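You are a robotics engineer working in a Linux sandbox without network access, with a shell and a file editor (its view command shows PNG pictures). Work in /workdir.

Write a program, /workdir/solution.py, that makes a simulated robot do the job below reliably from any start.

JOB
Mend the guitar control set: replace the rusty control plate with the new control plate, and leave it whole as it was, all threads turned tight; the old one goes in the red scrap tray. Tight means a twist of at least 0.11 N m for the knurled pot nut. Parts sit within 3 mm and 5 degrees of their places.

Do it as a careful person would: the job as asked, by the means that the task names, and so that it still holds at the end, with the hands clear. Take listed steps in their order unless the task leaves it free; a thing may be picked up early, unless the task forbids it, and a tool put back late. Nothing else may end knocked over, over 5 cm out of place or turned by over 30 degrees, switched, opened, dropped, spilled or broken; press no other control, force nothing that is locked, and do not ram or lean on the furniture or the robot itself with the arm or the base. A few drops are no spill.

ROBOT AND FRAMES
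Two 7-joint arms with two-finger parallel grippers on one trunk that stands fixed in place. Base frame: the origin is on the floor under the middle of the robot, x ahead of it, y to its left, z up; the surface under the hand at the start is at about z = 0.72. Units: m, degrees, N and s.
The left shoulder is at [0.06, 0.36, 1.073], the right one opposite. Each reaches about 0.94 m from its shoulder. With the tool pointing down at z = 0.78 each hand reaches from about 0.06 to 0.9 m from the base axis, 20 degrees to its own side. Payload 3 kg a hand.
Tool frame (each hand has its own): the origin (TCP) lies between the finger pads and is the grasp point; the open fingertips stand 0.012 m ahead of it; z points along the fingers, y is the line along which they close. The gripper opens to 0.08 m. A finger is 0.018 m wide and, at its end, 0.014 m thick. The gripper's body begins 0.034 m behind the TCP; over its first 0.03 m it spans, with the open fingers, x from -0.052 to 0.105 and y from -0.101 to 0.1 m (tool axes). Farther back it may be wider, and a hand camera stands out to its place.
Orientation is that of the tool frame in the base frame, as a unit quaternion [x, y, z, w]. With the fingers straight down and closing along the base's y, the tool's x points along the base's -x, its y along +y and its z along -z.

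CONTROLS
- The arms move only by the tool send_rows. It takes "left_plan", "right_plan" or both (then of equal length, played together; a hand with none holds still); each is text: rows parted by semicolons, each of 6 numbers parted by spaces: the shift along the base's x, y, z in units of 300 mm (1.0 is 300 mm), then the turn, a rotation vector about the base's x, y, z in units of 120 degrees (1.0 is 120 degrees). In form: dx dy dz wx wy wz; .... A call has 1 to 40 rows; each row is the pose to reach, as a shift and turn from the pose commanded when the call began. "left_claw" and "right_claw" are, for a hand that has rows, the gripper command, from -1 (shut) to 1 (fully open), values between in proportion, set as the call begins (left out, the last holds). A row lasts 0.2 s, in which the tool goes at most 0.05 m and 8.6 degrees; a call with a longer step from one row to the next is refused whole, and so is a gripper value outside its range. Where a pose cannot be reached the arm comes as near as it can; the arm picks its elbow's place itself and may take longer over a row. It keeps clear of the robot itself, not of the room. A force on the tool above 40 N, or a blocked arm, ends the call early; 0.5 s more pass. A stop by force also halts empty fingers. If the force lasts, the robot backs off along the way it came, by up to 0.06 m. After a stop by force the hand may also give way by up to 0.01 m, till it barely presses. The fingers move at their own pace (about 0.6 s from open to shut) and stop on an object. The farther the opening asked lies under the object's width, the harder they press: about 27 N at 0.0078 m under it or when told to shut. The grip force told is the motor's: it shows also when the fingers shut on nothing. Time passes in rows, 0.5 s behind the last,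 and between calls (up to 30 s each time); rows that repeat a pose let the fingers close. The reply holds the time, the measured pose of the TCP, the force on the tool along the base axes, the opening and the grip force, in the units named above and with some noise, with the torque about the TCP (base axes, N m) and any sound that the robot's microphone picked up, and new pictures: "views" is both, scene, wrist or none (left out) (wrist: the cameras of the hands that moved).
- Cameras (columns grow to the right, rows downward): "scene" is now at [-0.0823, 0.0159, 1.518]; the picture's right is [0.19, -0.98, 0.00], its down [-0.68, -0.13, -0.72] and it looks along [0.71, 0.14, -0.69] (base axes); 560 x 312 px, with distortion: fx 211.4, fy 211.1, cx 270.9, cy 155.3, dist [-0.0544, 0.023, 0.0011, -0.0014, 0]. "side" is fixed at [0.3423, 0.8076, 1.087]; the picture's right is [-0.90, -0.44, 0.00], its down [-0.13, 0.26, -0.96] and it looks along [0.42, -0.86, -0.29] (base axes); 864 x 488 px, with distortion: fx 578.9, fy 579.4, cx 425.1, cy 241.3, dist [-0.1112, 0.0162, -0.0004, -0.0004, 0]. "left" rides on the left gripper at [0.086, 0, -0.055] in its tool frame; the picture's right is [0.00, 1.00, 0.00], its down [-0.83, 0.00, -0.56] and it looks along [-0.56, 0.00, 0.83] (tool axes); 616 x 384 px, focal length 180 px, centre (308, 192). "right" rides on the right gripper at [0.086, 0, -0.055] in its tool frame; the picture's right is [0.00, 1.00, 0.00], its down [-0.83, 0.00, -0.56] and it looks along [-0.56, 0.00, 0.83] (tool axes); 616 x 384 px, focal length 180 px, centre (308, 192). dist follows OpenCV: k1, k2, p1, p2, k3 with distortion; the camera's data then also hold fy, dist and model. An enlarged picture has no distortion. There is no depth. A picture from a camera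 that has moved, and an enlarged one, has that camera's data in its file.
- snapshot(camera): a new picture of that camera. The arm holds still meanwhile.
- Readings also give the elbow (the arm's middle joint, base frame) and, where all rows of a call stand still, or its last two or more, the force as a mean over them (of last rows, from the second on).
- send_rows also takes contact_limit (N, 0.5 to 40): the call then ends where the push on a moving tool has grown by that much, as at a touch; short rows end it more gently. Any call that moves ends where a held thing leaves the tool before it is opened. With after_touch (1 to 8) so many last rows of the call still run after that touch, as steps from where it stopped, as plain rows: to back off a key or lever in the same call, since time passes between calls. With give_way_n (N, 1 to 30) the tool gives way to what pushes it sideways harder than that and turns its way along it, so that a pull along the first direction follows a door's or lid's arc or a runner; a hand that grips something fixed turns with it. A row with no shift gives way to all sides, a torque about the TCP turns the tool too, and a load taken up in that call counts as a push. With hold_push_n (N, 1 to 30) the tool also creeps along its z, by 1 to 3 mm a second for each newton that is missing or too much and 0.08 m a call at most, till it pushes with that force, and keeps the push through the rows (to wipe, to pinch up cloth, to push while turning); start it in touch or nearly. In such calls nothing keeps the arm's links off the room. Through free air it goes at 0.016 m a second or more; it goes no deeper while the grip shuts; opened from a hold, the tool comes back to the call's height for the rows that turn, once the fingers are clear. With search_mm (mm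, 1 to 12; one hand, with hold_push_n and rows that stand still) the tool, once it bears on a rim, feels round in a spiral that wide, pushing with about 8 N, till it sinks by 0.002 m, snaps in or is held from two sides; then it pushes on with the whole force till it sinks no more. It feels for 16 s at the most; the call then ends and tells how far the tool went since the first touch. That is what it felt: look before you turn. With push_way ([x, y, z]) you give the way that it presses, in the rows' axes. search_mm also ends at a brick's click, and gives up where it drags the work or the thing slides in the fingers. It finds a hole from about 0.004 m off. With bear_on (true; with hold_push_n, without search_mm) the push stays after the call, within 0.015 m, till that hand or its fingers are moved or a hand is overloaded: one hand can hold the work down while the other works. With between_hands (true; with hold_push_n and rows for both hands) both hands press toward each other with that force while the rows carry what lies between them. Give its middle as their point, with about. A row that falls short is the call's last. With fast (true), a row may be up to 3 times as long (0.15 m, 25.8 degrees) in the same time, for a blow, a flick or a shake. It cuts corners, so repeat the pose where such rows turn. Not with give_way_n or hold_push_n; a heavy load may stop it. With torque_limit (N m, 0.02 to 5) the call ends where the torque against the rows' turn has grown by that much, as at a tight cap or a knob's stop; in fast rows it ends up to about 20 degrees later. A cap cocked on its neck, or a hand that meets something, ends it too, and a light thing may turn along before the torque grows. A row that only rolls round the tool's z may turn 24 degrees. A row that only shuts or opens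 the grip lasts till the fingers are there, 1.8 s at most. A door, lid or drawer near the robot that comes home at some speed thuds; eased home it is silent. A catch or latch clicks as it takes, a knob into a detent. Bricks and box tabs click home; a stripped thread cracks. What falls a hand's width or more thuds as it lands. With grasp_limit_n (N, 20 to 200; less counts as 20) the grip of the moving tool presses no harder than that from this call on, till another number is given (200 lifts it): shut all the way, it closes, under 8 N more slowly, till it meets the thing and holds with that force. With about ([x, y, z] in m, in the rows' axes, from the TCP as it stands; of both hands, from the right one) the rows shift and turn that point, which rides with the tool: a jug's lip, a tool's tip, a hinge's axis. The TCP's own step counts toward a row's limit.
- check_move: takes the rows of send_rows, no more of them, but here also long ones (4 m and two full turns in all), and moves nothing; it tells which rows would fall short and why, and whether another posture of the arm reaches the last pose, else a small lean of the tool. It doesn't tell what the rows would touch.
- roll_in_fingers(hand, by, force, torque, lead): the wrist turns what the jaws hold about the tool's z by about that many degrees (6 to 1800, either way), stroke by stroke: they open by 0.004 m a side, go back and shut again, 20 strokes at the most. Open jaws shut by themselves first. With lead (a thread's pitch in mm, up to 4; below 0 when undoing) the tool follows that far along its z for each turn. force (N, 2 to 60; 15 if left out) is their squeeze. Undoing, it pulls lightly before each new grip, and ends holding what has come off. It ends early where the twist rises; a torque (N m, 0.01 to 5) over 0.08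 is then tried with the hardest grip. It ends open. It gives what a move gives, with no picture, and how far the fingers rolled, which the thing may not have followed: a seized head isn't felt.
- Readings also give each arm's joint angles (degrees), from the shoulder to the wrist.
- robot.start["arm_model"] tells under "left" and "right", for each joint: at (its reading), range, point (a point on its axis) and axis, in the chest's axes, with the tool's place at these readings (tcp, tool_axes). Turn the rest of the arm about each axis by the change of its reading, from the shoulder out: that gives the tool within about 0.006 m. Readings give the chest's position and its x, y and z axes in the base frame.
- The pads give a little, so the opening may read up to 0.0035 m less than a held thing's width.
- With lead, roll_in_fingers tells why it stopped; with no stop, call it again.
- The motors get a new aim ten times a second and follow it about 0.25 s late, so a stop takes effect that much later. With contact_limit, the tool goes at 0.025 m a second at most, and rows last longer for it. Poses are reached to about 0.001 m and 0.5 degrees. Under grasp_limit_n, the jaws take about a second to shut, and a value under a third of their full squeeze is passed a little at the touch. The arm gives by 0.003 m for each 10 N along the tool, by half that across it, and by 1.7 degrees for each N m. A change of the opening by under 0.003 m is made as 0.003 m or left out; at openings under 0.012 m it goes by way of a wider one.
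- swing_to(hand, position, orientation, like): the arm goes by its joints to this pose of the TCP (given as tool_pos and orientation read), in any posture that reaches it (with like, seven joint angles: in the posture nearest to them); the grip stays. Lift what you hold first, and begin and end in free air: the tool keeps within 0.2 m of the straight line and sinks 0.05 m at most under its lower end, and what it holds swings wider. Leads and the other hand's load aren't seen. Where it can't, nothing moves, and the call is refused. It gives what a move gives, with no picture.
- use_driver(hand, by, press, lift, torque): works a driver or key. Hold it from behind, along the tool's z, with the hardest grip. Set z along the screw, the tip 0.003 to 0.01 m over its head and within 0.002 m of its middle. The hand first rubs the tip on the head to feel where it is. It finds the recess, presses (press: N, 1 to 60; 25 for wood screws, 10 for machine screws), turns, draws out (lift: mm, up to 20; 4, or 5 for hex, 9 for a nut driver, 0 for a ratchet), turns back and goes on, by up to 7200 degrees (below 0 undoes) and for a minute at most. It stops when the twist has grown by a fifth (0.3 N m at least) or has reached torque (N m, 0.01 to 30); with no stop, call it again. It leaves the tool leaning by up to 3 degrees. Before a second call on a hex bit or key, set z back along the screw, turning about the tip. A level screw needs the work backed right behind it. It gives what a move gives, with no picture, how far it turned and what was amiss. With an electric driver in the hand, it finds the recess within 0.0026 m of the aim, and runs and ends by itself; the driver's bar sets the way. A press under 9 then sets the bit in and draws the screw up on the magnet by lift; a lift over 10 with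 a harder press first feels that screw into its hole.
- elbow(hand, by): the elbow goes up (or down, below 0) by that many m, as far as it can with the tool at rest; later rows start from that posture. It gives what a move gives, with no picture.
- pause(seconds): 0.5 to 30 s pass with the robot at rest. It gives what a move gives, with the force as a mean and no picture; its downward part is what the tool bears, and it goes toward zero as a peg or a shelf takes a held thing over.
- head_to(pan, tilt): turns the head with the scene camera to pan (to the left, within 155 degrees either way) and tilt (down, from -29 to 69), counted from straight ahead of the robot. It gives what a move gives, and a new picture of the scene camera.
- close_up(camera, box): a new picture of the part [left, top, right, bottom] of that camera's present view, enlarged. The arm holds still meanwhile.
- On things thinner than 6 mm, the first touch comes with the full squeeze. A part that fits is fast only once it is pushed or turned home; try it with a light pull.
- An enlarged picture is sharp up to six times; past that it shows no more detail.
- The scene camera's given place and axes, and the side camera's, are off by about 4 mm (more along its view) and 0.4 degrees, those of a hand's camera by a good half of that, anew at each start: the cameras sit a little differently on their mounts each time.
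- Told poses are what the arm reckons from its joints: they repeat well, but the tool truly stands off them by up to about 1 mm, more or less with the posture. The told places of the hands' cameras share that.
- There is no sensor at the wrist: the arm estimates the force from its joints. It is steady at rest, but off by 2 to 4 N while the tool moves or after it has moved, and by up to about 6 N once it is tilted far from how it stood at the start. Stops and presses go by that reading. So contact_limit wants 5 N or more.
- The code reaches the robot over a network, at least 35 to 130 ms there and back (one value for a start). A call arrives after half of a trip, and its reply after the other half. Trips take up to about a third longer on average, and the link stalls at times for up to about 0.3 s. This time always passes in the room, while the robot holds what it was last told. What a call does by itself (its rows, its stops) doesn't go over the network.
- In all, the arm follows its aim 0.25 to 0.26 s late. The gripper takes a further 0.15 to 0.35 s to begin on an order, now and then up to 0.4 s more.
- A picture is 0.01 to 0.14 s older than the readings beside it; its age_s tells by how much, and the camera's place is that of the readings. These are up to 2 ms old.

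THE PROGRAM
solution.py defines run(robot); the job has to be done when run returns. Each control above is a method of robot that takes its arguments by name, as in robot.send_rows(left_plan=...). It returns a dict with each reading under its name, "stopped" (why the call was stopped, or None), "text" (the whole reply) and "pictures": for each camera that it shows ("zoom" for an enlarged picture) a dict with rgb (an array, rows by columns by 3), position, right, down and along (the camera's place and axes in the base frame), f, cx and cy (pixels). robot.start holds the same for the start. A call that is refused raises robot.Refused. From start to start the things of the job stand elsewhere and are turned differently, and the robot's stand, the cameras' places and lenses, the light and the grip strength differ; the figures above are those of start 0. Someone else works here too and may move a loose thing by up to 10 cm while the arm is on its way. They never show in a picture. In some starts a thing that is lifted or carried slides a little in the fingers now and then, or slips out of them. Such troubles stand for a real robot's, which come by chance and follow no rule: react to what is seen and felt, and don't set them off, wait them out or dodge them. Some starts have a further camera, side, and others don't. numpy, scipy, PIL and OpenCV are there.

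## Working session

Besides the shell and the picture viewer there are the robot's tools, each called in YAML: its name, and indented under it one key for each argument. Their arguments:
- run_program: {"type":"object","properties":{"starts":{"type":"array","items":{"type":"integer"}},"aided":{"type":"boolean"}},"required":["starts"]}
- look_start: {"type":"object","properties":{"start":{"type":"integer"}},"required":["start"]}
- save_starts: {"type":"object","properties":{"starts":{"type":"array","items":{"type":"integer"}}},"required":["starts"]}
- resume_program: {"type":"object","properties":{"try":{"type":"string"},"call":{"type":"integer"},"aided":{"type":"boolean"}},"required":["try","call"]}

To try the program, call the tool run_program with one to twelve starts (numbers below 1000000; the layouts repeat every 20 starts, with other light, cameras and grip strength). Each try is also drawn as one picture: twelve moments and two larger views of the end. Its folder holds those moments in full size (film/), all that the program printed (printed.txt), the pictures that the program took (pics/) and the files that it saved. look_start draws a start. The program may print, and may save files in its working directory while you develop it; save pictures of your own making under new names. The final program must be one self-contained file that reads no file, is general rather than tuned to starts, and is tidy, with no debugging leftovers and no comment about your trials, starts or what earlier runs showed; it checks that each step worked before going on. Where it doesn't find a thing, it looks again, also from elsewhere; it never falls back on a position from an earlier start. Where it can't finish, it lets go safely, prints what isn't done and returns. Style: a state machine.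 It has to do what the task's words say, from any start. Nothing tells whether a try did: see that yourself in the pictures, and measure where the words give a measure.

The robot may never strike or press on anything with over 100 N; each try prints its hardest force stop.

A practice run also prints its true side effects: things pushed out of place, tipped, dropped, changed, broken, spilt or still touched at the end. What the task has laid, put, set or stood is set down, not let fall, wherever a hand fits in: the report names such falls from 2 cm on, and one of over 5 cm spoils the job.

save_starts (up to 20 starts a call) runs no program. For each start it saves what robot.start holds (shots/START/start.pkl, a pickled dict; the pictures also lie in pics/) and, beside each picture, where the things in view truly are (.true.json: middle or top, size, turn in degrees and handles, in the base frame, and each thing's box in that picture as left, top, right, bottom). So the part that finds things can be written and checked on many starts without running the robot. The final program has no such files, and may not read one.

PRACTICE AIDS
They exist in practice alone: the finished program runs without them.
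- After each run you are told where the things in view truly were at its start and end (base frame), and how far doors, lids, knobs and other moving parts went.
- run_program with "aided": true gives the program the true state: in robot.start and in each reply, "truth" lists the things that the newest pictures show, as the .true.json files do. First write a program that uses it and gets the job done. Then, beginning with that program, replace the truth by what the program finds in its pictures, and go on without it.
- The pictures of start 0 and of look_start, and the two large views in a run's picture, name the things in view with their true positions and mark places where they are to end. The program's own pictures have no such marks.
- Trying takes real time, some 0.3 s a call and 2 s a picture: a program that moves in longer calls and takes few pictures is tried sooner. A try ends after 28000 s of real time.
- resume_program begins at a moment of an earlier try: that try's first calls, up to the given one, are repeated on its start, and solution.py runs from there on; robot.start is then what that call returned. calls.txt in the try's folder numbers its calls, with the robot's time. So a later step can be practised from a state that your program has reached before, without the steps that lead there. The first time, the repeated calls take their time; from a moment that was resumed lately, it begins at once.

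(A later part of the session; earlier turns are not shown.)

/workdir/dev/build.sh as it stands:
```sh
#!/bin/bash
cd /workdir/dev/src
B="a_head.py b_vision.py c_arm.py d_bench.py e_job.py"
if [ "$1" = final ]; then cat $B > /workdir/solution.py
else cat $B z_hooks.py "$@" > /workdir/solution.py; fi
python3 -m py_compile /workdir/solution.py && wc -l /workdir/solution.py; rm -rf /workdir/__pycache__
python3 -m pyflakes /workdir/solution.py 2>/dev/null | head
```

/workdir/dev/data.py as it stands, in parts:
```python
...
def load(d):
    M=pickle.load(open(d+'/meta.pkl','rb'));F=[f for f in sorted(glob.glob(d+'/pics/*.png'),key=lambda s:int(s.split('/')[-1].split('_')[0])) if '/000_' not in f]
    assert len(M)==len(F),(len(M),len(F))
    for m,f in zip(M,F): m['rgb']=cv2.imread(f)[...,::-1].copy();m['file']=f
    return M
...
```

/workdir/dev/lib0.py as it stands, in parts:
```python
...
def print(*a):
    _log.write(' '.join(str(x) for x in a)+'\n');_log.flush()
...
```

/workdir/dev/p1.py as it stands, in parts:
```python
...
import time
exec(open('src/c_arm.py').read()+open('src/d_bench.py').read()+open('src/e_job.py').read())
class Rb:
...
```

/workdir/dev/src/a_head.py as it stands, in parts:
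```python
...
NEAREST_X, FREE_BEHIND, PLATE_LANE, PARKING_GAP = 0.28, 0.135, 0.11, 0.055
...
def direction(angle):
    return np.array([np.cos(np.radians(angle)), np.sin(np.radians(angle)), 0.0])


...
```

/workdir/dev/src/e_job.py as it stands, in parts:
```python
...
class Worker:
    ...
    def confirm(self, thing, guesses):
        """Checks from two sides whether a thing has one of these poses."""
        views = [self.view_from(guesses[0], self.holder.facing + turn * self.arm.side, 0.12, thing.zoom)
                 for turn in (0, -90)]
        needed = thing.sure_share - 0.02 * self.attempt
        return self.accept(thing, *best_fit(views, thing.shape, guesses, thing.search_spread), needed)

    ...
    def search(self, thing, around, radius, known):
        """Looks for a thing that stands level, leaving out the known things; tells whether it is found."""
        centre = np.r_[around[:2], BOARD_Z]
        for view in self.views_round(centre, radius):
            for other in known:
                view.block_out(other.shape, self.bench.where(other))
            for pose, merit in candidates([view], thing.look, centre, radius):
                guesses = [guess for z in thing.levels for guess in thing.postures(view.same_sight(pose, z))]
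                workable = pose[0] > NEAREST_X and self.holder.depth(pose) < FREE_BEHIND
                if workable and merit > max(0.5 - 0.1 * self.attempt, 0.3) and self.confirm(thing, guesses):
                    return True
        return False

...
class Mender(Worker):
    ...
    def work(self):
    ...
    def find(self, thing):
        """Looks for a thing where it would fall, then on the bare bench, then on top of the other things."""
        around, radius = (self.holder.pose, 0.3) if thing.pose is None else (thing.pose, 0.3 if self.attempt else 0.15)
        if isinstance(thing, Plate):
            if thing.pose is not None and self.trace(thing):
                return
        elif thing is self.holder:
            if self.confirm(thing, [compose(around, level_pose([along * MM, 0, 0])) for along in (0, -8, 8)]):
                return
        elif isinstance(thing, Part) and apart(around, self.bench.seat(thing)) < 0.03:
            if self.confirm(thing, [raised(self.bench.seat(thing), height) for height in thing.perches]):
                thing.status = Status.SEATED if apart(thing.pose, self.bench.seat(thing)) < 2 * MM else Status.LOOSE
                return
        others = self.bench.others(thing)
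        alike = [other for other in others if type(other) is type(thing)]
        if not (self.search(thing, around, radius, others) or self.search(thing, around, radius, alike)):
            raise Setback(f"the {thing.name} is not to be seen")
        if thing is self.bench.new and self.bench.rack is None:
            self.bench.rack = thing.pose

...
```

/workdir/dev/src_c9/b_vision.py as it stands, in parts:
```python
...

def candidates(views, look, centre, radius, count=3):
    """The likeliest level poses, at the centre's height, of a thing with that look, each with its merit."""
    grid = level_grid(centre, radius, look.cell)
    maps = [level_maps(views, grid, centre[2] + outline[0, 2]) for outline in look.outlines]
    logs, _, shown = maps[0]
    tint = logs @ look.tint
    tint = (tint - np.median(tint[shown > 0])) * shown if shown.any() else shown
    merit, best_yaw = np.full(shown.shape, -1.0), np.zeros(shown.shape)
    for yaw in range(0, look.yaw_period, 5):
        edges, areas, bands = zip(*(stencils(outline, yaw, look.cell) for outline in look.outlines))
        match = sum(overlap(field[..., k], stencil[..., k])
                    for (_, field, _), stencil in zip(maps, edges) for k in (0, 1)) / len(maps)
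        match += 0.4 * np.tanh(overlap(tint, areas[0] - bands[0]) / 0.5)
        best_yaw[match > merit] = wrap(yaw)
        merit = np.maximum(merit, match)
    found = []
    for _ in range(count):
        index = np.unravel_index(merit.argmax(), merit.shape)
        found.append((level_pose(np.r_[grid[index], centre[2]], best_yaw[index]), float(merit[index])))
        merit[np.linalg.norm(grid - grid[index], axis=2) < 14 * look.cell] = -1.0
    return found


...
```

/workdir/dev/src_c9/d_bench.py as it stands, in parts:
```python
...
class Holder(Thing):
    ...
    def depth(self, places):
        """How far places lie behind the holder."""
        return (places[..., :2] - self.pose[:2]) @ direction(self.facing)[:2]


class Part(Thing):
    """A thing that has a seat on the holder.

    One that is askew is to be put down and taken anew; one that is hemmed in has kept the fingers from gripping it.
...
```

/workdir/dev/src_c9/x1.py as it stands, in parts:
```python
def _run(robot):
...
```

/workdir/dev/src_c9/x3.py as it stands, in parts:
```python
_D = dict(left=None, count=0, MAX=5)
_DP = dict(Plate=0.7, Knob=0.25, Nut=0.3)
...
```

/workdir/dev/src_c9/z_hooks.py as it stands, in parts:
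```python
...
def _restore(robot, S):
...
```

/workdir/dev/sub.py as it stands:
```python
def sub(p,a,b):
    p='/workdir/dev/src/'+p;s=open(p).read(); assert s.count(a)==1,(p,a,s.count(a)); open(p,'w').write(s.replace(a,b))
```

View /tmp/m.png

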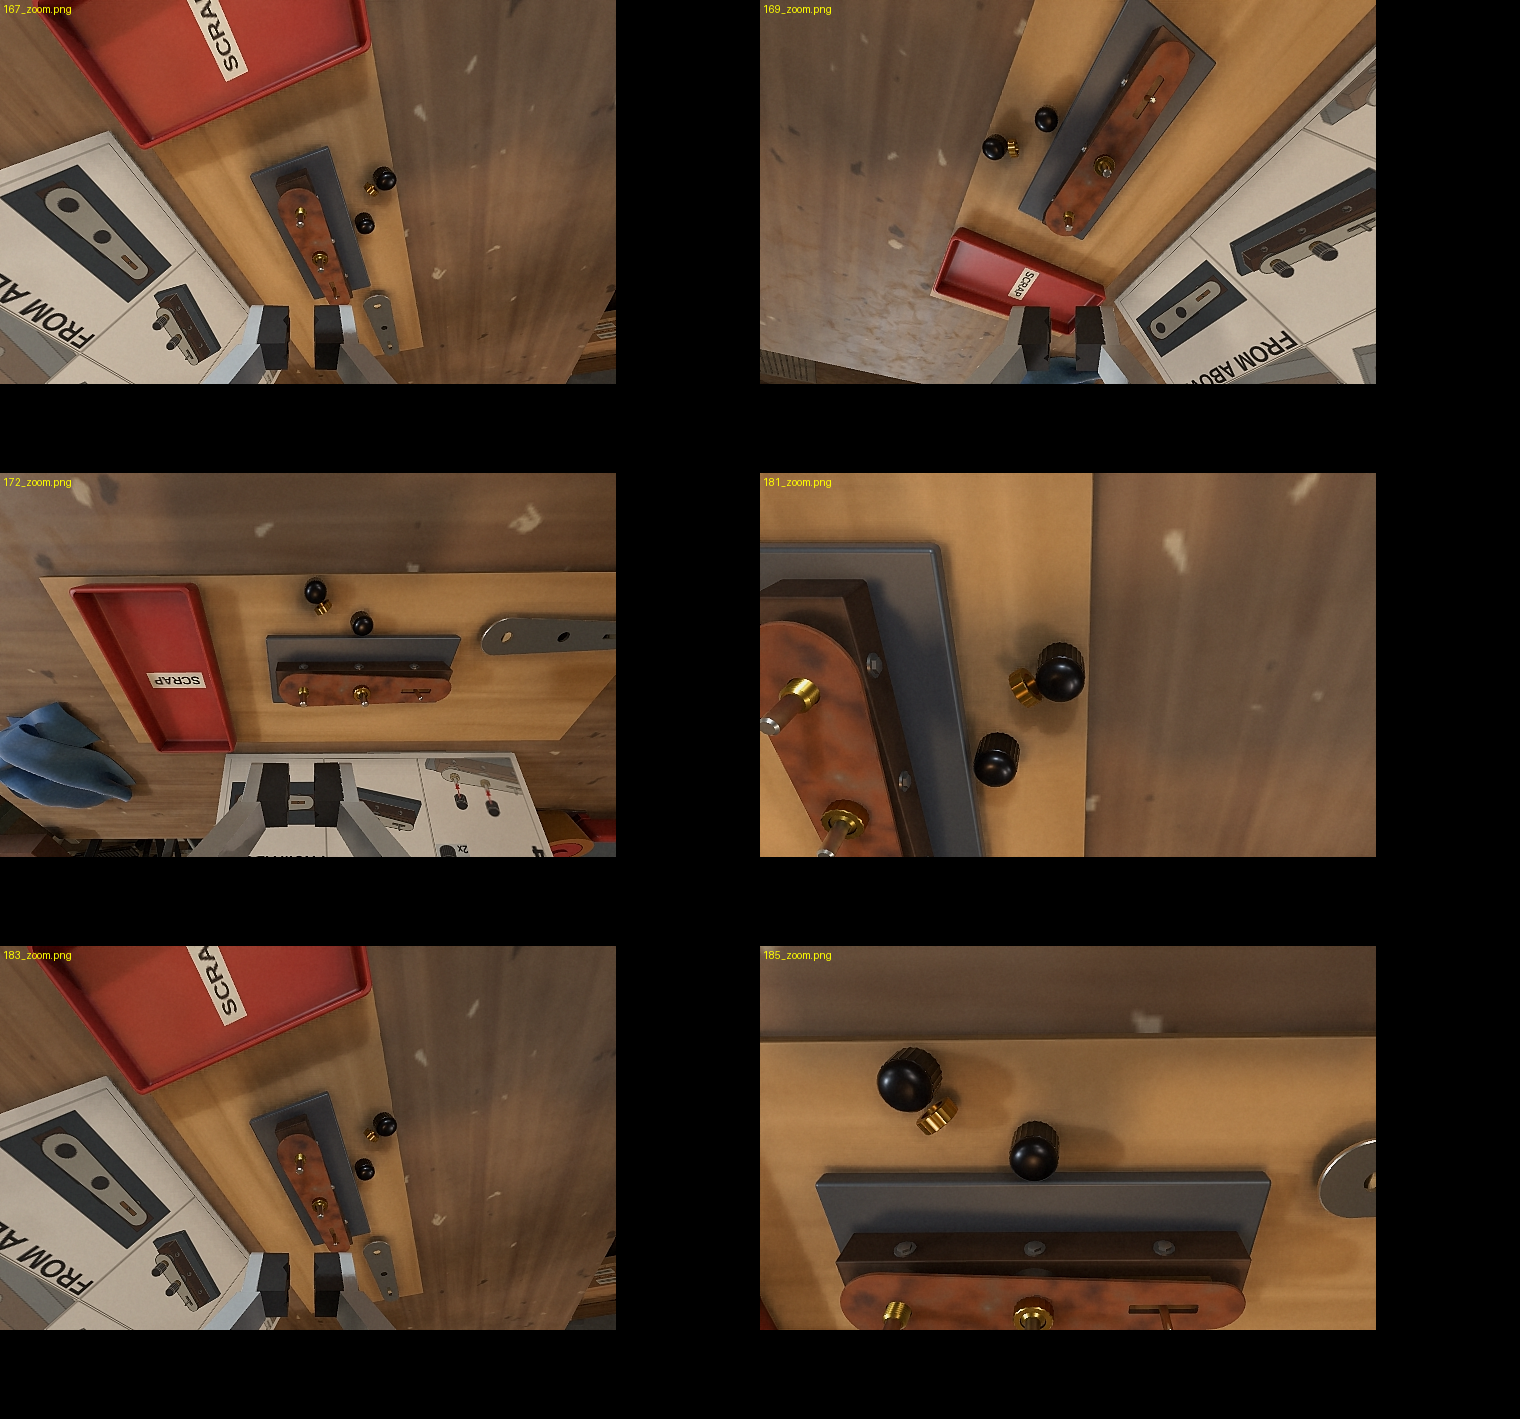

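```bash
cd /workdir/dev; cat > /tmp/ed.py <<'EOF'
from sub import sub
sub('b_vision.py', '''def candidates(views, look, centre, radius, count=3):
    """The likeliest level poses, at the centre's height, of a thing with that look, each with its merit."""
''', '''def candidates(views, look, centre, radius, allowed=None):
    """The likeliest level poses, at the centre's height, of a thing with that look, each with its merit."""
''')
sub('b_vision.py', '''    found = []
    for _ in range(count):
''', '''    if allowed:
        merit[~allowed(grid)] = -1.0
    found = []
    for _ in range(3):
''')
sub('d_bench.py', '''        return (places[..., :2] - self.pose[:2]) @ direction(self.facing)[:2]
''', '''        return (places[..., :2] - self.pose[:2]) @ direction(self.facing)[:2]

    def workspace(self, places):
        """Whether places lie between the robot and the far edge of the holder's board."""
        return (places[..., 0] > NEAREST_X) & (self.depth(places) < FREE_BEHIND)
''')
sub('e_job.py', '''            for pose, merit in candidates([view], thing.look, centre, radius):
''', '''            for pose, merit in candidates([view], thing.look, centre, radius, self.holder.workspace):
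''')
sub('e_job.py', '''                workable = pose[0] > NEAREST_X and self.holder.depth(pose) < FREE_BEHIND
                if workable and merit > max(0.5 - 0.1 * self.attempt, 0.3) and self.confirm(thing, guesses):
''', '''                if merit > max(0.5 - 0.12 * self.attempt, 0.22) and self.confirm(thing, guesses):
''')
sub('e_job.py', '''        around, radius = (self.holder.pose, 0.3) if thing.pose is None else (thing.pose, 0.3 if self.attempt else 0.15)
''', '''        around, radius = (self.holder.pose, 0.3) if thing.pose is None else (thing.pose, (0.15, 0.3)[self.attempt % 2])
''')
sub('e_job.py', '''        alike = [other for other in others if type(other) is type(thing)]
''', '''        alike = [other for other in others if isinstance(other, (type(thing), Knob, Nut))]
''')
EOF
PYTHONPATH=. python3 /tmp/ed.py; head -30 src/x1.py src/x2.py src/x4.py src/x6.py src/x7.py; grep -n "" /workdir/runs/048_start101/calls.txt | sed -n 122,134p | cut -c1-140
```

```text
==> src/x1.py <==

def _run(robot):
    A=Arm(robot,'left');base=hand_pose([.5840,-.0358,.7868],-90.3)
    def mv(p):
        d=np.r_[p[:3]-A.pose[:3],(turn_of(p)*turn_of(A.pose).inv()).as_rotvec(degrees=True)]
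        A.play([d,d])
    for dx,dy,dh in [(1.5,0,0),(-1.5,0,0),(0,1.8,0),(1.2,-1.5,0),(0,0,1),(0,0,-1),(0,0,0)]:
        A.play([np.zeros(6)],hold_push_n=8,search_mm=3);_L(_T['r']['text'][-420:].replace('\n',' | '))
        A.feel(10*MM,8)
        robot.close_up(camera='left',box=[200,150,416,300])
        A.lift(base[2]-A.pose[2],.002);A.play([np.zeros(6)])
        mv(base+[dx*MM,dy*MM,0,0,0,dh]);A.feel(6*MM)

==> src/x2.py <==

def _run(robot):
    A=Arm(robot,'right');p0=A.pose.copy()
    def tr(tag=''):
        r=robot.close_up(camera='right',box=[200,150,416,300]);_L('   KN',tag,[(t['centre'],t['yaw']) for t in r['truth'] if 'knob' in t['name']])
    A.feel(20*MM,6)
    for i in range(9): A.lift(-1.2*MM)
    tr();A.lift(.02);tr()
    A.move(p0+[0,-.054,0,0,0,0]);A.feel(25*MM,30);A.lift(.02);tr()

==> src/x4.py <==

def _run(robot):
    J=Mender(robot);_T['job']=J;J.survey(None);b=J.bench
    for knob in b.knobs:
        A=J.engage_for(knob)
        for rep,(turn,pace) in enumerate(((0,0),(0,0),(8,0),(8,4),(12,2),(10,0))):
            knob.status=Status.FAST
            J.grip_knob(knob);z0=A.pose[2];F=[];f0=_T['r'][A.name+'_force'][2];pop=False
            for i in range(14 if not pace else 1):
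                A.lift(.6*MM) if not pace else A.lift(12*MM,pace*MM)
                F.append((round((A.pose[2]-z0)*1000,1),round(_T['r'][A.name+'_force'][2]-f0,1)))
                if 'pop' in _T['r']['text']: pop=True;break
            _print(knob.name[0],rep,'pop' if pop else 'NOPOP',F[-4:])
            if pop: A.roll(turn)
            A.feel(A.pose[2]-z0+4*MM,6);A.rest(.032)
            A.rise_to(.825);A.rest(0);top=J.over_pot(knob,KNOB_HEIGHT+FINGERTIP,.015);A.descend(raised(top,6*MM));A.feel(24*MM,26);A.rise_to(.828)

==> src/x6.py <==

def run(robot):
    job = Mender(_Robot(robot)); _T['job'] = job
    for a in job.arms: a.withdraw()
    arm = job.arms[1]; arm.rest(0.024)
    for h, Ls in ((180, (38, 48, 55, 62, 70, 78)), (0, (-20, -26, -32, -40, 45, 55, 62))):
        out = []
        for L in Ls:
            try:
                p = hand_pose([0.50, -0.02, 0.80], h, L)
                arm.travel(p); arm.lift(-0.09, 4 * MM, contact_limit=6)
                out.append(f"{L}:{(arm.pose[2] - .72) * 1000 - 12.5 * np.cos(np.radians(L)) - 9 * abs(np.sin(np.radians(L))):.1f}")
                arm.rise_to(.83)
            except Exception as e: out.append(f'{L}:{e}')
        _print(h, out)

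==> src/x7.py <==

def _run(robot):
    arm = Arm(robot, 'left'); _T['job'] = None
    def t(name, f):
        try: f(); print(name, 'ok', _P(arm.pose), _T['r']['left_joint angles'])
        except Exception as e: print(name, 'FAIL', e, _P(arm.pose), [l[:200] for l in _T['r']['text'].split('\n') if 'reach' in l])
    t('side', lambda: arm.move(arm.pose + [0, .15, 0.02, 0, 0, 0]))
    t('up', lambda: arm.rise_to(.93))
    t('swing', lambda: arm.read(robot.swing_to(hand='left', position=arm.home[:3].tolist(), orientation=turn_of(arm.home).as_quat().tolist(), like=[1.5, -22.6, 0.3, 142.9, 0.1, 59.7, 1.9])))
    t('home', lambda: arm.move(arm.home))
    t('go', lambda: arm.travel(hand_pose([.45, -.1, .83], 0, -30)))
122:122 202.1 s send_rows
123:123 203.9 s send_rows
124:124 205.1 s send_rows
125:125 205.9 s send_rows
126:126 207.1 s send_rows
127:127 208.3 s send_rows
128:128 209.1 s send_rows
129:129 210.3 s send_rows
130:130 215.6 s send_rows
131:131 217.6 s send_rows
132:132 217.7 s close_up
133:133 221.1 s send_rows
134:134 221.2 s close_up
```

```bash
cd /workdir/dev; cat > mkres.py <<'EOF'
import pickle,sys
S=pickle.load(open(f'/workdir/runs/{sys.argv[1]}/meta.pkl','rb'))['snap']
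n=int(sys.argv[2]); print(S[n]['state'])
open('/workdir/dev/src/xr.py','w').write(f"\ndef _run(robot):\n    _restore(robot, {S[n]!r}).work()\n")
EOF
python3 mkres.py 048_start101 129; ./build.sh xr.py
```

```text
find
1635 /workdir/solution.py
```

resume_program:
  try: "048_start101"
  call: 129

```text
start 101: the program ran to its end; ended at 1098 s after 516 calls; force stops 0; side effects: none; picture: runs/049_start101/film.png
truly, at the start (base frame, m): new control plate middle [0.645, 0.115, 0.739], turned -90.0 degrees; knurled pot nut middle [0.685, -0.084, 0.775], turned -90.0 degrees; knurled control knob middle [0.685, -0.084, 0.79], turned -90.0 degrees; knurled pot nut middle [0.685, -0.138, 0.775], turned -90.0 degrees; knurled control knob middle [0.685, -0.138, 0.79], turned -90.0 degrees; rusty control plate middle [0.685, -0.08, 0.771], turned -90.0 degrees; scrap tray top [0.695, -0.28, 0.733], turned -90.0 degrees; red scrap tray middle [0.695, -0.28, 0.74], turned -90.0 degrees; harness holder middle [0.685, -0.08, 0.761], turned -90.0 degrees; repair parts board middle [0.695, -0.08, 0.729], turned -90.0 degrees
truly, at the end (base frame, m): new control plate middle [0.684, -0.082, 0.771], turned -91.0 degrees; knurled pot nut middle [0.684, -0.085, 0.775], turned 153.0 degrees; knurled control knob middle [0.684, -0.085, 0.79], turned -89.0 degrees; knurled pot nut middle [0.683, -0.139, 0.775], turned -137.0 degrees; knurled control knob middle [0.683, -0.139, 0.79], turned -69.0 degrees; rusty control plate middle [0.694, -0.279, 0.734], turned -180.0 degrees; scrap tray top [0.695, -0.28, 0.733], turned -90.0 degrees; red scrap tray middle [0.695, -0.28, 0.74], turned -90.0 degrees
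! 21 find the outer nut is not to be seen
! 82 find the outer nut is not to be seen
! 237 park the outer nut is not where it was
! 443 fit_knob the outer knob is not seen in the fingers
The new plate is on, the nuts are tight, the knobs are fast and the rusty plate is in the tray.
calls 516 t 1098.4 cpu 29
```

```bash
cd /workdir/dev; cat > src/x10.py <<'EOF'
_DP.update(Plate=0.4, Knob=0.3, Nut=0.4); _D['MAX'] = 4
EOF
./build.sh x3.py x10.py
```

```text
1659 /workdir/solution.py
```

run_program:
  starts: [112,113,114,115,116,117,118,119,120,121,122,123]

```text
start 112: the program ran to its end; ended at 980 s after 584 calls; force stops 0; side effects: none; picture: runs/050_start112/film.png
truly, at the start (base frame, m): new control plate middle [0.595, 0.165, 0.739], turned -90.0 degrees; knurled pot nut middle [0.635, -0.034, 0.775], turned -90.0 degrees; knurled control knob middle [0.635, -0.034, 0.79], turned -90.0 degrees; knurled pot nut middle [0.635, -0.088, 0.775], turned -90.0 degrees; knurled control knob middle [0.635, -0.088, 0.79], turned -90.0 degrees; rusty control plate middle [0.635, -0.03, 0.771], turned -90.0 degrees; scrap tray top [0.645, -0.23, 0.733], turned -90.0 degrees; red scrap tray middle [0.645, -0.23, 0.74], turned -90.0 degrees; blue flannel middle [0.78, -0.451, 0.737], its own corners [[0.75, -0.378, 0.721], [0.706, -0.478, 0.722], [0.803, -0.547, 0.727], [0.854, -0.371, 0.723]], 30% lying open; harness holder middle [0.635, -0.03, 0.761], turned -90.0 degrees; repair parts board middle [0.645, -0.03, 0.729], turned -90.0 degrees
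truly, at the end (base frame, m): new control plate middle [0.635, -0.031, 0.771], turned -91.0 degrees; knurled pot nut middle [0.635, -0.035, 0.775], turned 163.0 degrees; knurled control knob middle [0.635, -0.035, 0.79], turned -93.0 degrees; knurled pot nut middle [0.635, -0.089, 0.775], turned -165.0 degrees; knurled control knob middle [0.635, -0.089, 0.79], turned -68.0 degrees; rusty control plate middle [0.643, -0.23, 0.734], turned 180.0 degrees; scrap tray top [0.646, -0.23, 0.733], turned -90.0 degrees; red scrap tray middle [0.646, -0.23, 0.74], turned -90.0 degrees; blue flannel middle [0.78, -0.451, 0.737], its own corners [[0.75, -0.378, 0.721], [0.706, -0.478, 0.722], [0.803, -0.547, 0.727], [0.854, -0.371, 0.723]], 30% lying open
DROP 43 park outer knob
! 45 park the outer knob met nothing to rest on
DROP 125 park outer nut
! 127 park the outer nut met nothing to rest on
DROP 258 fit_plate new plate
! 276 drag_plate the left hand fell short of its aim
The new plate is on, the nuts are tight, the knobs are fast and the rusty plate is in the tray.
calls 584 t 980.1 cpu 36

start 113: the program ran to its end; ended at 1399 s after 799 calls; force stops 0; side effects: rusty control plate was let fall 3 cm into its place; picture: runs/050_start113/film.png
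truly, at the start (base frame, m): new control plate middle [0.645, 0.265, 0.739], turned -90.0 degrees; knurled pot nut middle [0.685, 0.066, 0.775], turned -90.0 degrees; knurled control knob middle [0.685, 0.066, 0.79], turned -90.0 degrees; knurled pot nut middle [0.685, 0.012, 0.775], turned -90.0 degrees; knurled control knob middle [0.685, 0.012, 0.79], turned -90.0 degrees; rusty control plate middle [0.685, 0.07, 0.771], turned -90.0 degrees; scrap tray top [0.695, -0.13, 0.733], turned -90.0 degrees; red scrap tray middle [0.695, -0.13, 0.74], turned -90.0 degrees; harness holder middle [0.685, 0.07, 0.761], turned -90.0 degrees; repair parts board middle [0.695, 0.07, 0.729], turned -90.0 degrees; blue flannel middle [0.83, -0.351, 0.737], its own corners [[0.8, -0.278, 0.721], [0.756, -0.379, 0.722], [0.853, -0.447, 0.727], [0.904, -0.271, 0.723]], 30% lying open
truly, at the end (base frame, m): new control plate middle [0.683, 0.07, 0.771], turned -90.0 degrees; knurled pot nut middle [0.684, 0.066, 0.775], turned 131.0 degrees; knurled control knob middle [0.684, 0.066, 0.79], turned -88.0 degrees; knurled pot nut middle [0.683, 0.012, 0.775], turned 128.0 degrees; knurled control knob middle [0.683, 0.012, 0.79], turned -158.0 degrees; rusty control plate middle [0.696, -0.128, 0.734], turned 180.0 degrees; scrap tray top [0.697, -0.13, 0.733], turned -90.0 degrees
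DROP 40 park outer knob
DROP 199 park middle nut
! 201 park the middle nut met nothing to rest on
DROP 236 scrap_plate rusty plate
! 303 find the rusty plate is not to be seen
! 394 find the rusty plate is not to be seen
! 485 find the rusty plate is not to be seen
The new plate is on, the nuts are tight, the knobs are fast and the rusty plate is in the tray.
calls 799 t 1398.8 cpu 80

start 114: the program ran to its end; ended at 1189 s after 715 calls; force stops 0; side effects: none; picture: runs/050_start114/film.png
truly, at the start (base frame, m): new control plate middle [0.545, 0.215, 0.739], turned -90.0 degrees; knurled pot nut middle [0.585, 0.016, 0.775], turned -90.0 degrees; knurled control knob middle [0.585, 0.016, 0.79], turned -90.0 degrees; knurled pot nut middle [0.585, -0.038, 0.775], turned -90.0 degrees; knurled control knob middle [0.585, -0.038, 0.79], turned -90.0 degrees; rusty control plate middle [0.585, 0.02, 0.771], turned -90.0 degrees; scrap tray top [0.595, -0.18, 0.733], turned -90.0 degrees; red scrap tray middle [0.595, -0.18, 0.74], turned -90.0 degrees; harness holder middle [0.585, 0.02, 0.761], turned -90.0 degrees; repair parts board middle [0.595, 0.02, 0.729], turned -90.0 degrees; blue flannel middle [0.73, -0.401, 0.737], its own corners [[0.7, -0.328, 0.721], [0.656, -0.429, 0.722], [0.753, -0.497, 0.727], [0.804, -0.321, 0.723]], 30% lying open; repair leaflet middle [0.846, -0.014, 0.853], turned -95.0 degrees
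truly, at the end (base frame, m): new control plate middle [0.584, 0.02, 0.771], turned -90.0 degrees; knurled pot nut middle [0.584, 0.017, 0.775], turned -39.0 degrees; knurled control knob middle [0.584, 0.017, 0.79], turned -95.0 degrees; knurled pot nut middle [0.584, -0.037, 0.775], turned -157.0 degrees; knurled control knob middle [0.584, -0.037, 0.79], turned -92.0 degrees; rusty control plate middle [0.595, -0.182, 0.734], turned 180.0 degrees; scrap tray top [0.595, -0.18, 0.733], turned -90.0 degrees; blue flannel middle [0.73, -0.401, 0.737], its own corners [[0.7, -0.328, 0.721], [0.656, -0.429, 0.722], [0.753, -0.497, 0.727], [0.804, -0.321, 0.723]], 30% lying open; red scrap tray middle [0.595, -0.18, 0.74], turned -90.0 degrees
DROP 40 park outer knob
DROP 60 park middle knob
DROP 196 park middle nut
DROP 288 start_nut outer nut
! 308 pick_up the outer nut is not where it was
! 376 start_nut the outer nut is upside down
! 547 start_nut the middle nut is not seen in the fingers
The new plate is on, the nuts are tight, the knobs are fast and the rusty plate is in the tray.
calls 715 t 1189.1 cpu 38

start 115: the program ran to its end; ended at 984 s after 582 calls; force stops 0; side effects: none; picture: runs/050_start115/film.png
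truly, at the start (base frame, m): new control plate middle [0.695, 0.165, 0.739], turned -90.0 degrees; knurled pot nut middle [0.735, -0.034, 0.775], turned -90.0 degrees; knurled control knob middle [0.735, -0.034, 0.79], turned -90.0 degrees; knurled pot nut middle [0.735, -0.088, 0.775], turned -90.0 degrees; knurled control knob middle [0.735, -0.088, 0.79], turned -90.0 degrees; rusty control plate middle [0.735, -0.03, 0.771], turned -90.0 degrees; scrap tray top [0.745, -0.23, 0.733], turned -90.0 degrees; harness holder middle [0.735, -0.03, 0.761], turned -90.0 degrees; repair parts board middle [0.745, -0.03, 0.729], turned -90.0 degrees; red scrap tray middle [0.745, -0.23, 0.74], turned -90.0 degrees
truly, at the end (base frame, m): new control plate middle [0.734, -0.029, 0.771], turned -91.0 degrees; knurled pot nut middle [0.735, -0.033, 0.775], turned 113.0 degrees; knurled control knob middle [0.735, -0.033, 0.79], turned -88.0 degrees; knurled pot nut middle [0.734, -0.087, 0.775], turned -80.0 degrees; knurled control knob middle [0.734, -0.087, 0.79], turned 158.0 degrees; rusty control plate middle [0.745, -0.229, 0.734], turned -180.0 degrees; scrap tray top [0.745, -0.23, 0.733], turned -90.0 degrees
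DROP 119 park outer nut
DROP 186 park middle nut
DROP 473 fit_knob outer knob
! 493 pick_up the right hand was stopped on its way
The new plate is on, the nuts are tight, the knobs are fast and the rusty plate is in the tray.
calls 582 t 983.5 cpu 24

start 116: the program ran to its end; ended at 979 s after 629 calls; force stops 0; side effects: none; picture: runs/050_start116/film.png
truly, at the start (base frame, m): new control plate middle [0.545, 0.215, 0.739], turned -90.0 degrees; knurled pot nut middle [0.585, 0.016, 0.775], turned -90.0 degrees; knurled control knob middle [0.585, 0.016, 0.79], turned -90.0 degrees; knurled pot nut middle [0.585, -0.038, 0.775], turned -90.0 degrees; knurled control knob middle [0.585, -0.038, 0.79], turned -90.0 degrees; rusty control plate middle [0.585, 0.02, 0.771], turned -90.0 degrees; scrap tray top [0.595, -0.18, 0.733], turned -90.0 degrees; red scrap tray middle [0.595, -0.18, 0.74], turned -90.0 degrees; blue flannel middle [0.73, -0.401, 0.737], its own corners [[0.7, -0.328, 0.721], [0.656, -0.429, 0.722], [0.753, -0.497, 0.727], [0.804, -0.321, 0.723]], 30% lying open; harness holder middle [0.585, 0.02, 0.761], turned -90.0 degrees; repair parts board middle [0.595, 0.02, 0.729], turned -90.0 degrees; repair leaflet middle [0.844, -0.091, 0.853], turned -83.0 degrees
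truly, at the end (base frame, m): new control plate middle [0.585, 0.018, 0.771], turned -91.0 degrees; knurled pot nut middle [0.585, 0.014, 0.775], turned 87.0 degrees; knurled control knob middle [0.585, 0.014, 0.79], turned -91.0 degrees; knurled pot nut middle [0.584, -0.04, 0.775], turned -28.0 degrees; knurled control knob middle [0.584, -0.04, 0.79], turned -90.0 degrees; rusty control plate middle [0.591, -0.18, 0.734], turned 180.0 degrees; scrap tray top [0.595, -0.18, 0.733], turned -90.0 degrees; blue flannel middle [0.73, -0.401, 0.737], its own corners [[0.7, -0.328, 0.721], [0.656, -0.429, 0.722], [0.753, -0.497, 0.727], [0.804, -0.321, 0.723]], 30% lying open; red scrap tray middle [0.595, -0.18, 0.74], turned -90.0 degrees
DROP 60 park middle knob
DROP 282 start_nut outer nut
DROP 431 start_nut middle nut
The new plate is on, the nuts are tight, the knobs are fast and the rusty plate is in the tray.
calls 629 t 978.6 cpu 26

start 117: the program ran to its end; ended at 1159 s after 661 calls; force stops 0; side effects: none; picture: runs/050_start117/film.png
truly, at the start (base frame, m): new control plate middle [0.545, 0.215, 0.739], turned -90.0 degrees; knurled pot nut middle [0.585, 0.016, 0.775], turned -90.0 degrees; knurled control knob middle [0.585, 0.016, 0.79], turned -90.0 degrees; knurled pot nut middle [0.585, -0.038, 0.775], turned -90.0 degrees; knurled control knob middle [0.585, -0.038, 0.79], turned -90.0 degrees; rusty control plate middle [0.585, 0.02, 0.771], turned -90.0 degrees; scrap tray top [0.595, -0.18, 0.733], turned -90.0 degrees; red scrap tray middle [0.595, -0.18, 0.74], turned -90.0 degrees; blue flannel middle [0.73, -0.401, 0.737], its own corners [[0.7, -0.328, 0.721], [0.656, -0.429, 0.722], [0.753,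 -0.497, 0.727], [0.804, -0.321, 0.723]], 30% lying open; repair leaflet middle [0.841, -0.041, 0.853], turned -93.0 degrees; harness holder middle [0.585, 0.02, 0.761], turned -90.0 degrees; repair parts board middle [0.595, 0.02, 0.729], turned -90.0 degrees
truly, at the end (base frame, m): new control plate middle [0.584, 0.018, 0.771], turned -90.0 degrees; knurled pot nut middle [0.584, 0.014, 0.775], turned -38.0 degrees; knurled control knob middle [0.584, 0.014, 0.79], turned -46.0 degrees; knurled pot nut middle [0.583, -0.04, 0.775], turned -106.0 degrees; knurled control knob middle [0.583, -0.04, 0.79], turned 69.0 degrees; rusty control plate middle [0.594, -0.18, 0.734], turned 180.0 degrees; scrap tray top [0.595, -0.18, 0.733], turned -90.0 degrees; blue flannel middle [0.73, -0.401, 0.737], its own corners [[0.7, -0.328, 0.721], [0.656, -0.429, 0.722], [0.753, -0.497, 0.727], [0.804, -0.321, 0.723]], 30% lying open; red scrap tray middle [0.595, -0.18, 0.74], turned -90.0 degrees
DROP 41 park outer knob
DROP 91 park middle knob
DROP 282 pick_up new plate
! 284 pick_up the new plate is not in the fingers
! 343 fit_plate the left hand was stopped on its way
DROP 397 pick_up outer nut
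! 399 pick_up the outer nut is not in the fingers
The new plate is on, the nuts are tight, the knobs are fast and the rusty plate is in the tray.
calls 661 t 1159.4 cpu 50

start 118: the program ran to its end; ended at 898 s after 541 calls; force stops 0; side effects: rusty control plate was let fall 4 cm into its place; picture: runs/050_start118/film.png
truly, at the start (base frame, m): new control plate middle [0.595, 0.165, 0.739], turned -90.0 degrees; knurled pot nut middle [0.635, -0.034, 0.775], turned -90.0 degrees; knurled control knob middle [0.635, -0.034, 0.79], turned -90.0 degrees; knurled pot nut middle [0.635, -0.088, 0.775], turned -90.0 degrees; knurled control knob middle [0.635, -0.088, 0.79], turned -90.0 degrees; rusty control plate middle [0.635, -0.03, 0.771], turned -90.0 degrees; scrap tray top [0.645, -0.23, 0.733], turned -90.0 degrees; red scrap tray middle [0.645, -0.23, 0.74], turned -90.0 degrees; harness holder middle [0.635, -0.03, 0.761], turned -90.0 degrees; repair parts board middle [0.645, -0.03, 0.729], turned -90.0 degrees; blue flannel middle [0.78, -0.451, 0.737], its own corners [[0.75, -0.378, 0.721], [0.706, -0.479, 0.722], [0.803, -0.547, 0.727], [0.854, -0.371, 0.723]], 30% lying open
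truly, at the end (base frame, m): new control plate middle [0.635, -0.033, 0.771], turned -90.0 degrees; knurled pot nut middle [0.634, -0.037, 0.775], turned 100.0 degrees; knurled control knob middle [0.634, -0.037, 0.79], turned -88.0 degrees; knurled pot nut middle [0.634, -0.091, 0.775], turned -117.0 degrees; knurled control knob middle [0.634, -0.091, 0.79], turned -92.0 degrees; rusty control plate middle [0.643, -0.221, 0.734], turned -176.0 degrees; scrap tray top [0.645, -0.23, 0.733], turned -90.0 degrees; red scrap tray middle [0.645, -0.23, 0.74], turned -90.0 degrees; blue flannel middle [0.78, -0.451, 0.737], its own corners [[0.75, -0.378, 0.721], [0.706, -0.479, 0.722], [0.803, -0.547, 0.727], [0.854, -0.371, 0.723]], 30% lying open
DROP 60 park middle knob
DROP 129 park outer nut
DROP 208 park middle nut
DROP 233 scrap_plate rusty plate
The new plate is on, the nuts are tight, the knobs are fast and the rusty plate is in the tray.
calls 541 t 897.8 cpu 28

start 119: the program ran to its end; ended at 1405 s after 748 calls; force stops 0; side effects: none; picture: runs/050_start119/film.png
truly, at the start (base frame, m): new control plate middle [0.645, 0.165, 0.739], turned -90.0 degrees; knurled pot nut middle [0.685, -0.034, 0.775], turned -90.0 degrees; knurled control knob middle [0.685, -0.034, 0.79], turned -90.0 degrees; knurled pot nut middle [0.685, -0.088, 0.775], turned -90.0 degrees; knurled control knob middle [0.685, -0.088, 0.79], turned -90.0 degrees; rusty control plate middle [0.685, -0.03, 0.771], turned -90.0 degrees; scrap tray top [0.695, -0.23, 0.733], turned -90.0 degrees; harness holder middle [0.685, -0.03, 0.761], turned -90.0 degrees; red scrap tray middle [0.695, -0.23, 0.74], turned -90.0 degrees; repair parts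 board middle [0.695, -0.03, 0.729], turned -90.0 degrees; repair leaflet middle [0.954, -0.001, 0.853], turned -91.0 degrees
truly, at the end (base frame, m): new control plate middle [0.685, -0.031, 0.771], turned -90.0 degrees; knurled pot nut middle [0.685, -0.036, 0.775], turned -115.0 degrees; knurled control knob middle [0.685, -0.036, 0.79], turned -93.0 degrees; knurled pot nut middle [0.685, -0.09, 0.775], turned -114.0 degrees; knurled control knob middle [0.685, -0.09, 0.79], turned -93.0 degrees; rusty control plate middle [0.695, -0.23, 0.734], turned 180.0 degrees; scrap tray top [0.695, -0.23, 0.733], turned -90.0 degrees; red scrap tray middle [0.695, -0.23, 0.74], turned -90.0 degrees
DROP 246 fit_plate new plate
! 382 pick_up the left hand was stopped on its way
DROP 460 pick_up outer nut
! 462 pick_up the outer nut is not in the fingers
DROP 681 fit_knob outer knob
The new plate is on, the nuts are tight, the knobs are fast and the rusty plate is in the tray.
calls 748 t 1404.6 cpu 94

start 120: the program ran to its end; ended at 1255 s after 722 calls; force stops 0; side effects: none; picture: runs/050_start120/film.png
truly, at the start (base frame, m): new control plate middle [0.695, 0.315, 0.739], turned -90.0 degrees; knurled pot nut middle [0.735, 0.116, 0.775], turned -90.0 degrees; knurled control knob middle [0.735, 0.116, 0.79], turned -90.0 degrees; knurled pot nut middle [0.735, 0.062, 0.775], turned -90.0 degrees; knurled control knob middle [0.735, 0.062, 0.79], turned -90.0 degrees; rusty control plate middle [0.735, 0.12, 0.771], turned -90.0 degrees; scrap tray top [0.745, -0.08, 0.733], turned -90.0 degrees; red scrap tray middle [0.745, -0.08, 0.74], turned -90.0 degrees; harness holder middle [0.735, 0.12, 0.761], turned -90.0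 degrees; repair parts board middle [0.745, 0.12, 0.729], turned -90.0 degrees; blue flannel middle [0.88, -0.301, 0.737], its own corners [[0.85, -0.228, 0.721], [0.806, -0.329, 0.722], [0.903, -0.397, 0.727], [0.954, -0.221, 0.723]], 30% lying open
truly, at the end (base frame, m): new control plate middle [0.736, 0.121, 0.771], turned -91.0 degrees; knurled pot nut middle [0.737, 0.117, 0.775], turned 136.0 degrees; knurled control knob middle [0.737, 0.117, 0.79], turned -93.0 degrees; knurled pot nut middle [0.736, 0.063, 0.775], turned 87.0 degrees; knurled control knob middle [0.736, 0.063, 0.79], turned -87.0 degrees; rusty control plate middle [0.745, -0.08, 0.734], turned 180.0 degrees; scrap tray top [0.745, -0.08, 0.733], turned -90.0 degrees
DROP 59 park middle knob
DROP 245 fit_plate new plate
DROP 311 start_nut outer nut
! 356 start_nut the outer nut is upside down
DROP 540 start_nut middle nut
The new plate is on, the nuts are tight, the knobs are fast and the rusty plate is in the tray.
calls 722 t 1254.9 cpu 46

start 121: the program ran to its end; ended at 1023 s after 601 calls; force stops 0; side effects: none; picture: runs/050_start121/film.png
truly, at the start (base frame, m): new control plate middle [0.645, 0.115, 0.739], turned -90.0 degrees; knurled pot nut middle [0.685, -0.084, 0.775], turned -90.0 degrees; knurled control knob middle [0.685, -0.084, 0.79], turned -90.0 degrees; knurled pot nut middle [0.685, -0.138, 0.775], turned -90.0 degrees; knurled control knob middle [0.685, -0.138, 0.79], turned -90.0 degrees; rusty control plate middle [0.685, -0.08, 0.771], turned -90.0 degrees; scrap tray top [0.695, -0.28, 0.733], turned -90.0 degrees; red scrap tray middle [0.695, -0.28, 0.74], turned -90.0 degrees; harness holder middle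 [0.685, -0.08, 0.761], turned -90.0 degrees; repair parts board middle [0.695, -0.08, 0.729], turned -90.0 degrees
truly, at the end (base frame, m): new control plate middle [0.684, -0.08, 0.771], turned -90.0 degrees; knurled pot nut middle [0.684, -0.084, 0.775], turned -116.0 degrees; knurled control knob middle [0.684, -0.084, 0.79], turned -66.0 degrees; knurled pot nut middle [0.684, -0.138, 0.775], turned -115.0 degrees; knurled control knob middle [0.684, -0.138, 0.79], turned -112.0 degrees; rusty control plate middle [0.695, -0.28, 0.734], turned -180.0 degrees; scrap tray top [0.695, -0.28, 0.733], turned -90.0 degrees; red scrap tray middle [0.695, -0.28, 0.74], turned -90.0 degrees
DROP 189 park middle nut
DROP 238 fit_plate new plate
DROP 510 fit_knob outer knob
The new plate is on, the nuts are tight, the knobs are fast and the rusty plate is in the tray.
calls 601 t 1022.6 cpu 31

start 122: the program ran to its end; ended at 1149 s after 662 calls; force stops 0; side effects: none; picture: runs/050_start122/film.png
truly, at the start (base frame, m): new control plate middle [0.545, 0.165, 0.739], turned -90.0 degrees; knurled pot nut middle [0.585, -0.034, 0.775], turned -90.0 degrees; knurled control knob middle [0.585, -0.034, 0.79], turned -90.0 degrees; knurled pot nut middle [0.585, -0.088, 0.775], turned -90.0 degrees; knurled control knob middle [0.585, -0.088, 0.79], turned -90.0 degrees; rusty control plate middle [0.585, -0.03, 0.771], turned -90.0 degrees; scrap tray top [0.595, -0.23, 0.733], turned -90.0 degrees; harness holder middle [0.585, -0.03, 0.761], turned -90.0 degrees; red scrap tray middle [0.595, -0.23, 0.74], turned -90.0 degrees; repair parts board middle [0.595, -0.03, 0.729], turned -90.0 degrees
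truly, at the end (base frame, m): new control plate middle [0.587, -0.029, 0.771], turned -91.0 degrees; knurled pot nut middle [0.586, -0.033, 0.775], turned 46.0 degrees; knurled control knob middle [0.586, -0.033, 0.79], turned -89.0 degrees; knurled pot nut middle [0.586, -0.087, 0.775], turned -175.0 degrees; knurled control knob middle [0.586, -0.087, 0.79], turned -113.0 degrees; rusty control plate middle [0.591, -0.23, 0.734], turned 180.0 degrees; scrap tray top [0.596, -0.23, 0.733], turned -90.0 degrees; red scrap tray middle [0.596, -0.23, 0.74], turned -90.0 degrees; blue flannel middle [0.73, -0.451, 0.737], its own corners [[0.7, -0.378, 0.721], [0.656, -0.479, 0.722], [0.753, -0.547, 0.727], [0.804, -0.371, 0.723]], 30% lying open
DROP 39 park outer knob
DROP 68 park middle knob
DROP 197 park middle nut
! 464 pick_up the outer knob is not where it was
! 494 pick_up the outer knob is not where it was
! 537 pick_up the outer knob is not where it was
The new plate is on, the nuts are tight, the knobs are fast and the rusty plate is in the tray.
calls 662 t 1148.7 cpu 38

start 123: the program ran to its end; ended at 1023 s after 617 calls; force stops 0; side effects: none; picture: runs/050_start123/film.png
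truly, at the start (base frame, m): new control plate middle [0.695, 0.165, 0.739], turned -90.0 degrees; knurled pot nut middle [0.735, -0.034, 0.775], turned -90.0 degrees; knurled control knob middle [0.735, -0.034, 0.79], turned -90.0 degrees; knurled pot nut middle [0.735, -0.088, 0.775], turned -90.0 degrees; knurled control knob middle [0.735, -0.088, 0.79], turned -90.0 degrees; rusty control plate middle [0.735, -0.03, 0.771], turned -90.0 degrees; scrap tray top [0.745, -0.23, 0.733], turned -90.0 degrees; red scrap tray middle [0.745, -0.23, 0.74], turned -90.0 degrees; harness holder middle [0.735, -0.03, 0.761], turned -90.0 degrees; repair parts board middle [0.745, -0.03, 0.729], turned -90.0 degrees; blue flannel middle [0.88, -0.451, 0.737], its own corners [[0.85, -0.378, 0.721], [0.806, -0.478, 0.722], [0.903, -0.547, 0.727], [0.954, -0.371, 0.723]], 30% lying open
truly, at the end (base frame, m): new control plate middle [0.74, -0.029, 0.771], turned -89.0 degrees; knurled pot nut middle [0.741, -0.033, 0.775], turned -121.0 degrees; knurled control knob middle [0.661, -0.029, 0.738], turned -105.0 degrees; knurled pot nut middle [0.741, -0.087, 0.775], turned 148.0 degrees; knurled control knob middle [0.741, -0.087, 0.79], turned -90.0 degrees; rusty control plate middle [0.745, -0.23, 0.734], turned 180.0 degrees; scrap tray top [0.745, -0.23, 0.733], turned -90.0 degrees
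DROP 39 park outer knob
DROP 59 park middle knob
DROP 253 pick_up new plate
! 255 pick_up the new plate is not in the fingers
DROP 402 start_nut middle nut
! 571 pick_up the right hand was stopped on its way
! 578 pick_up the right hand was stopped on its way
! 585 pick_up the right hand was stopped on its way
! 594 pick_up the right hand was stopped on its way
! 603 pick_up the right hand was stopped on its way
! 612 pick_up the right hand was stopped on its way
Stopped: the right hand was stopped on its way. Not done: middle knob.
calls 617 t 1023.3 cpu 32
```

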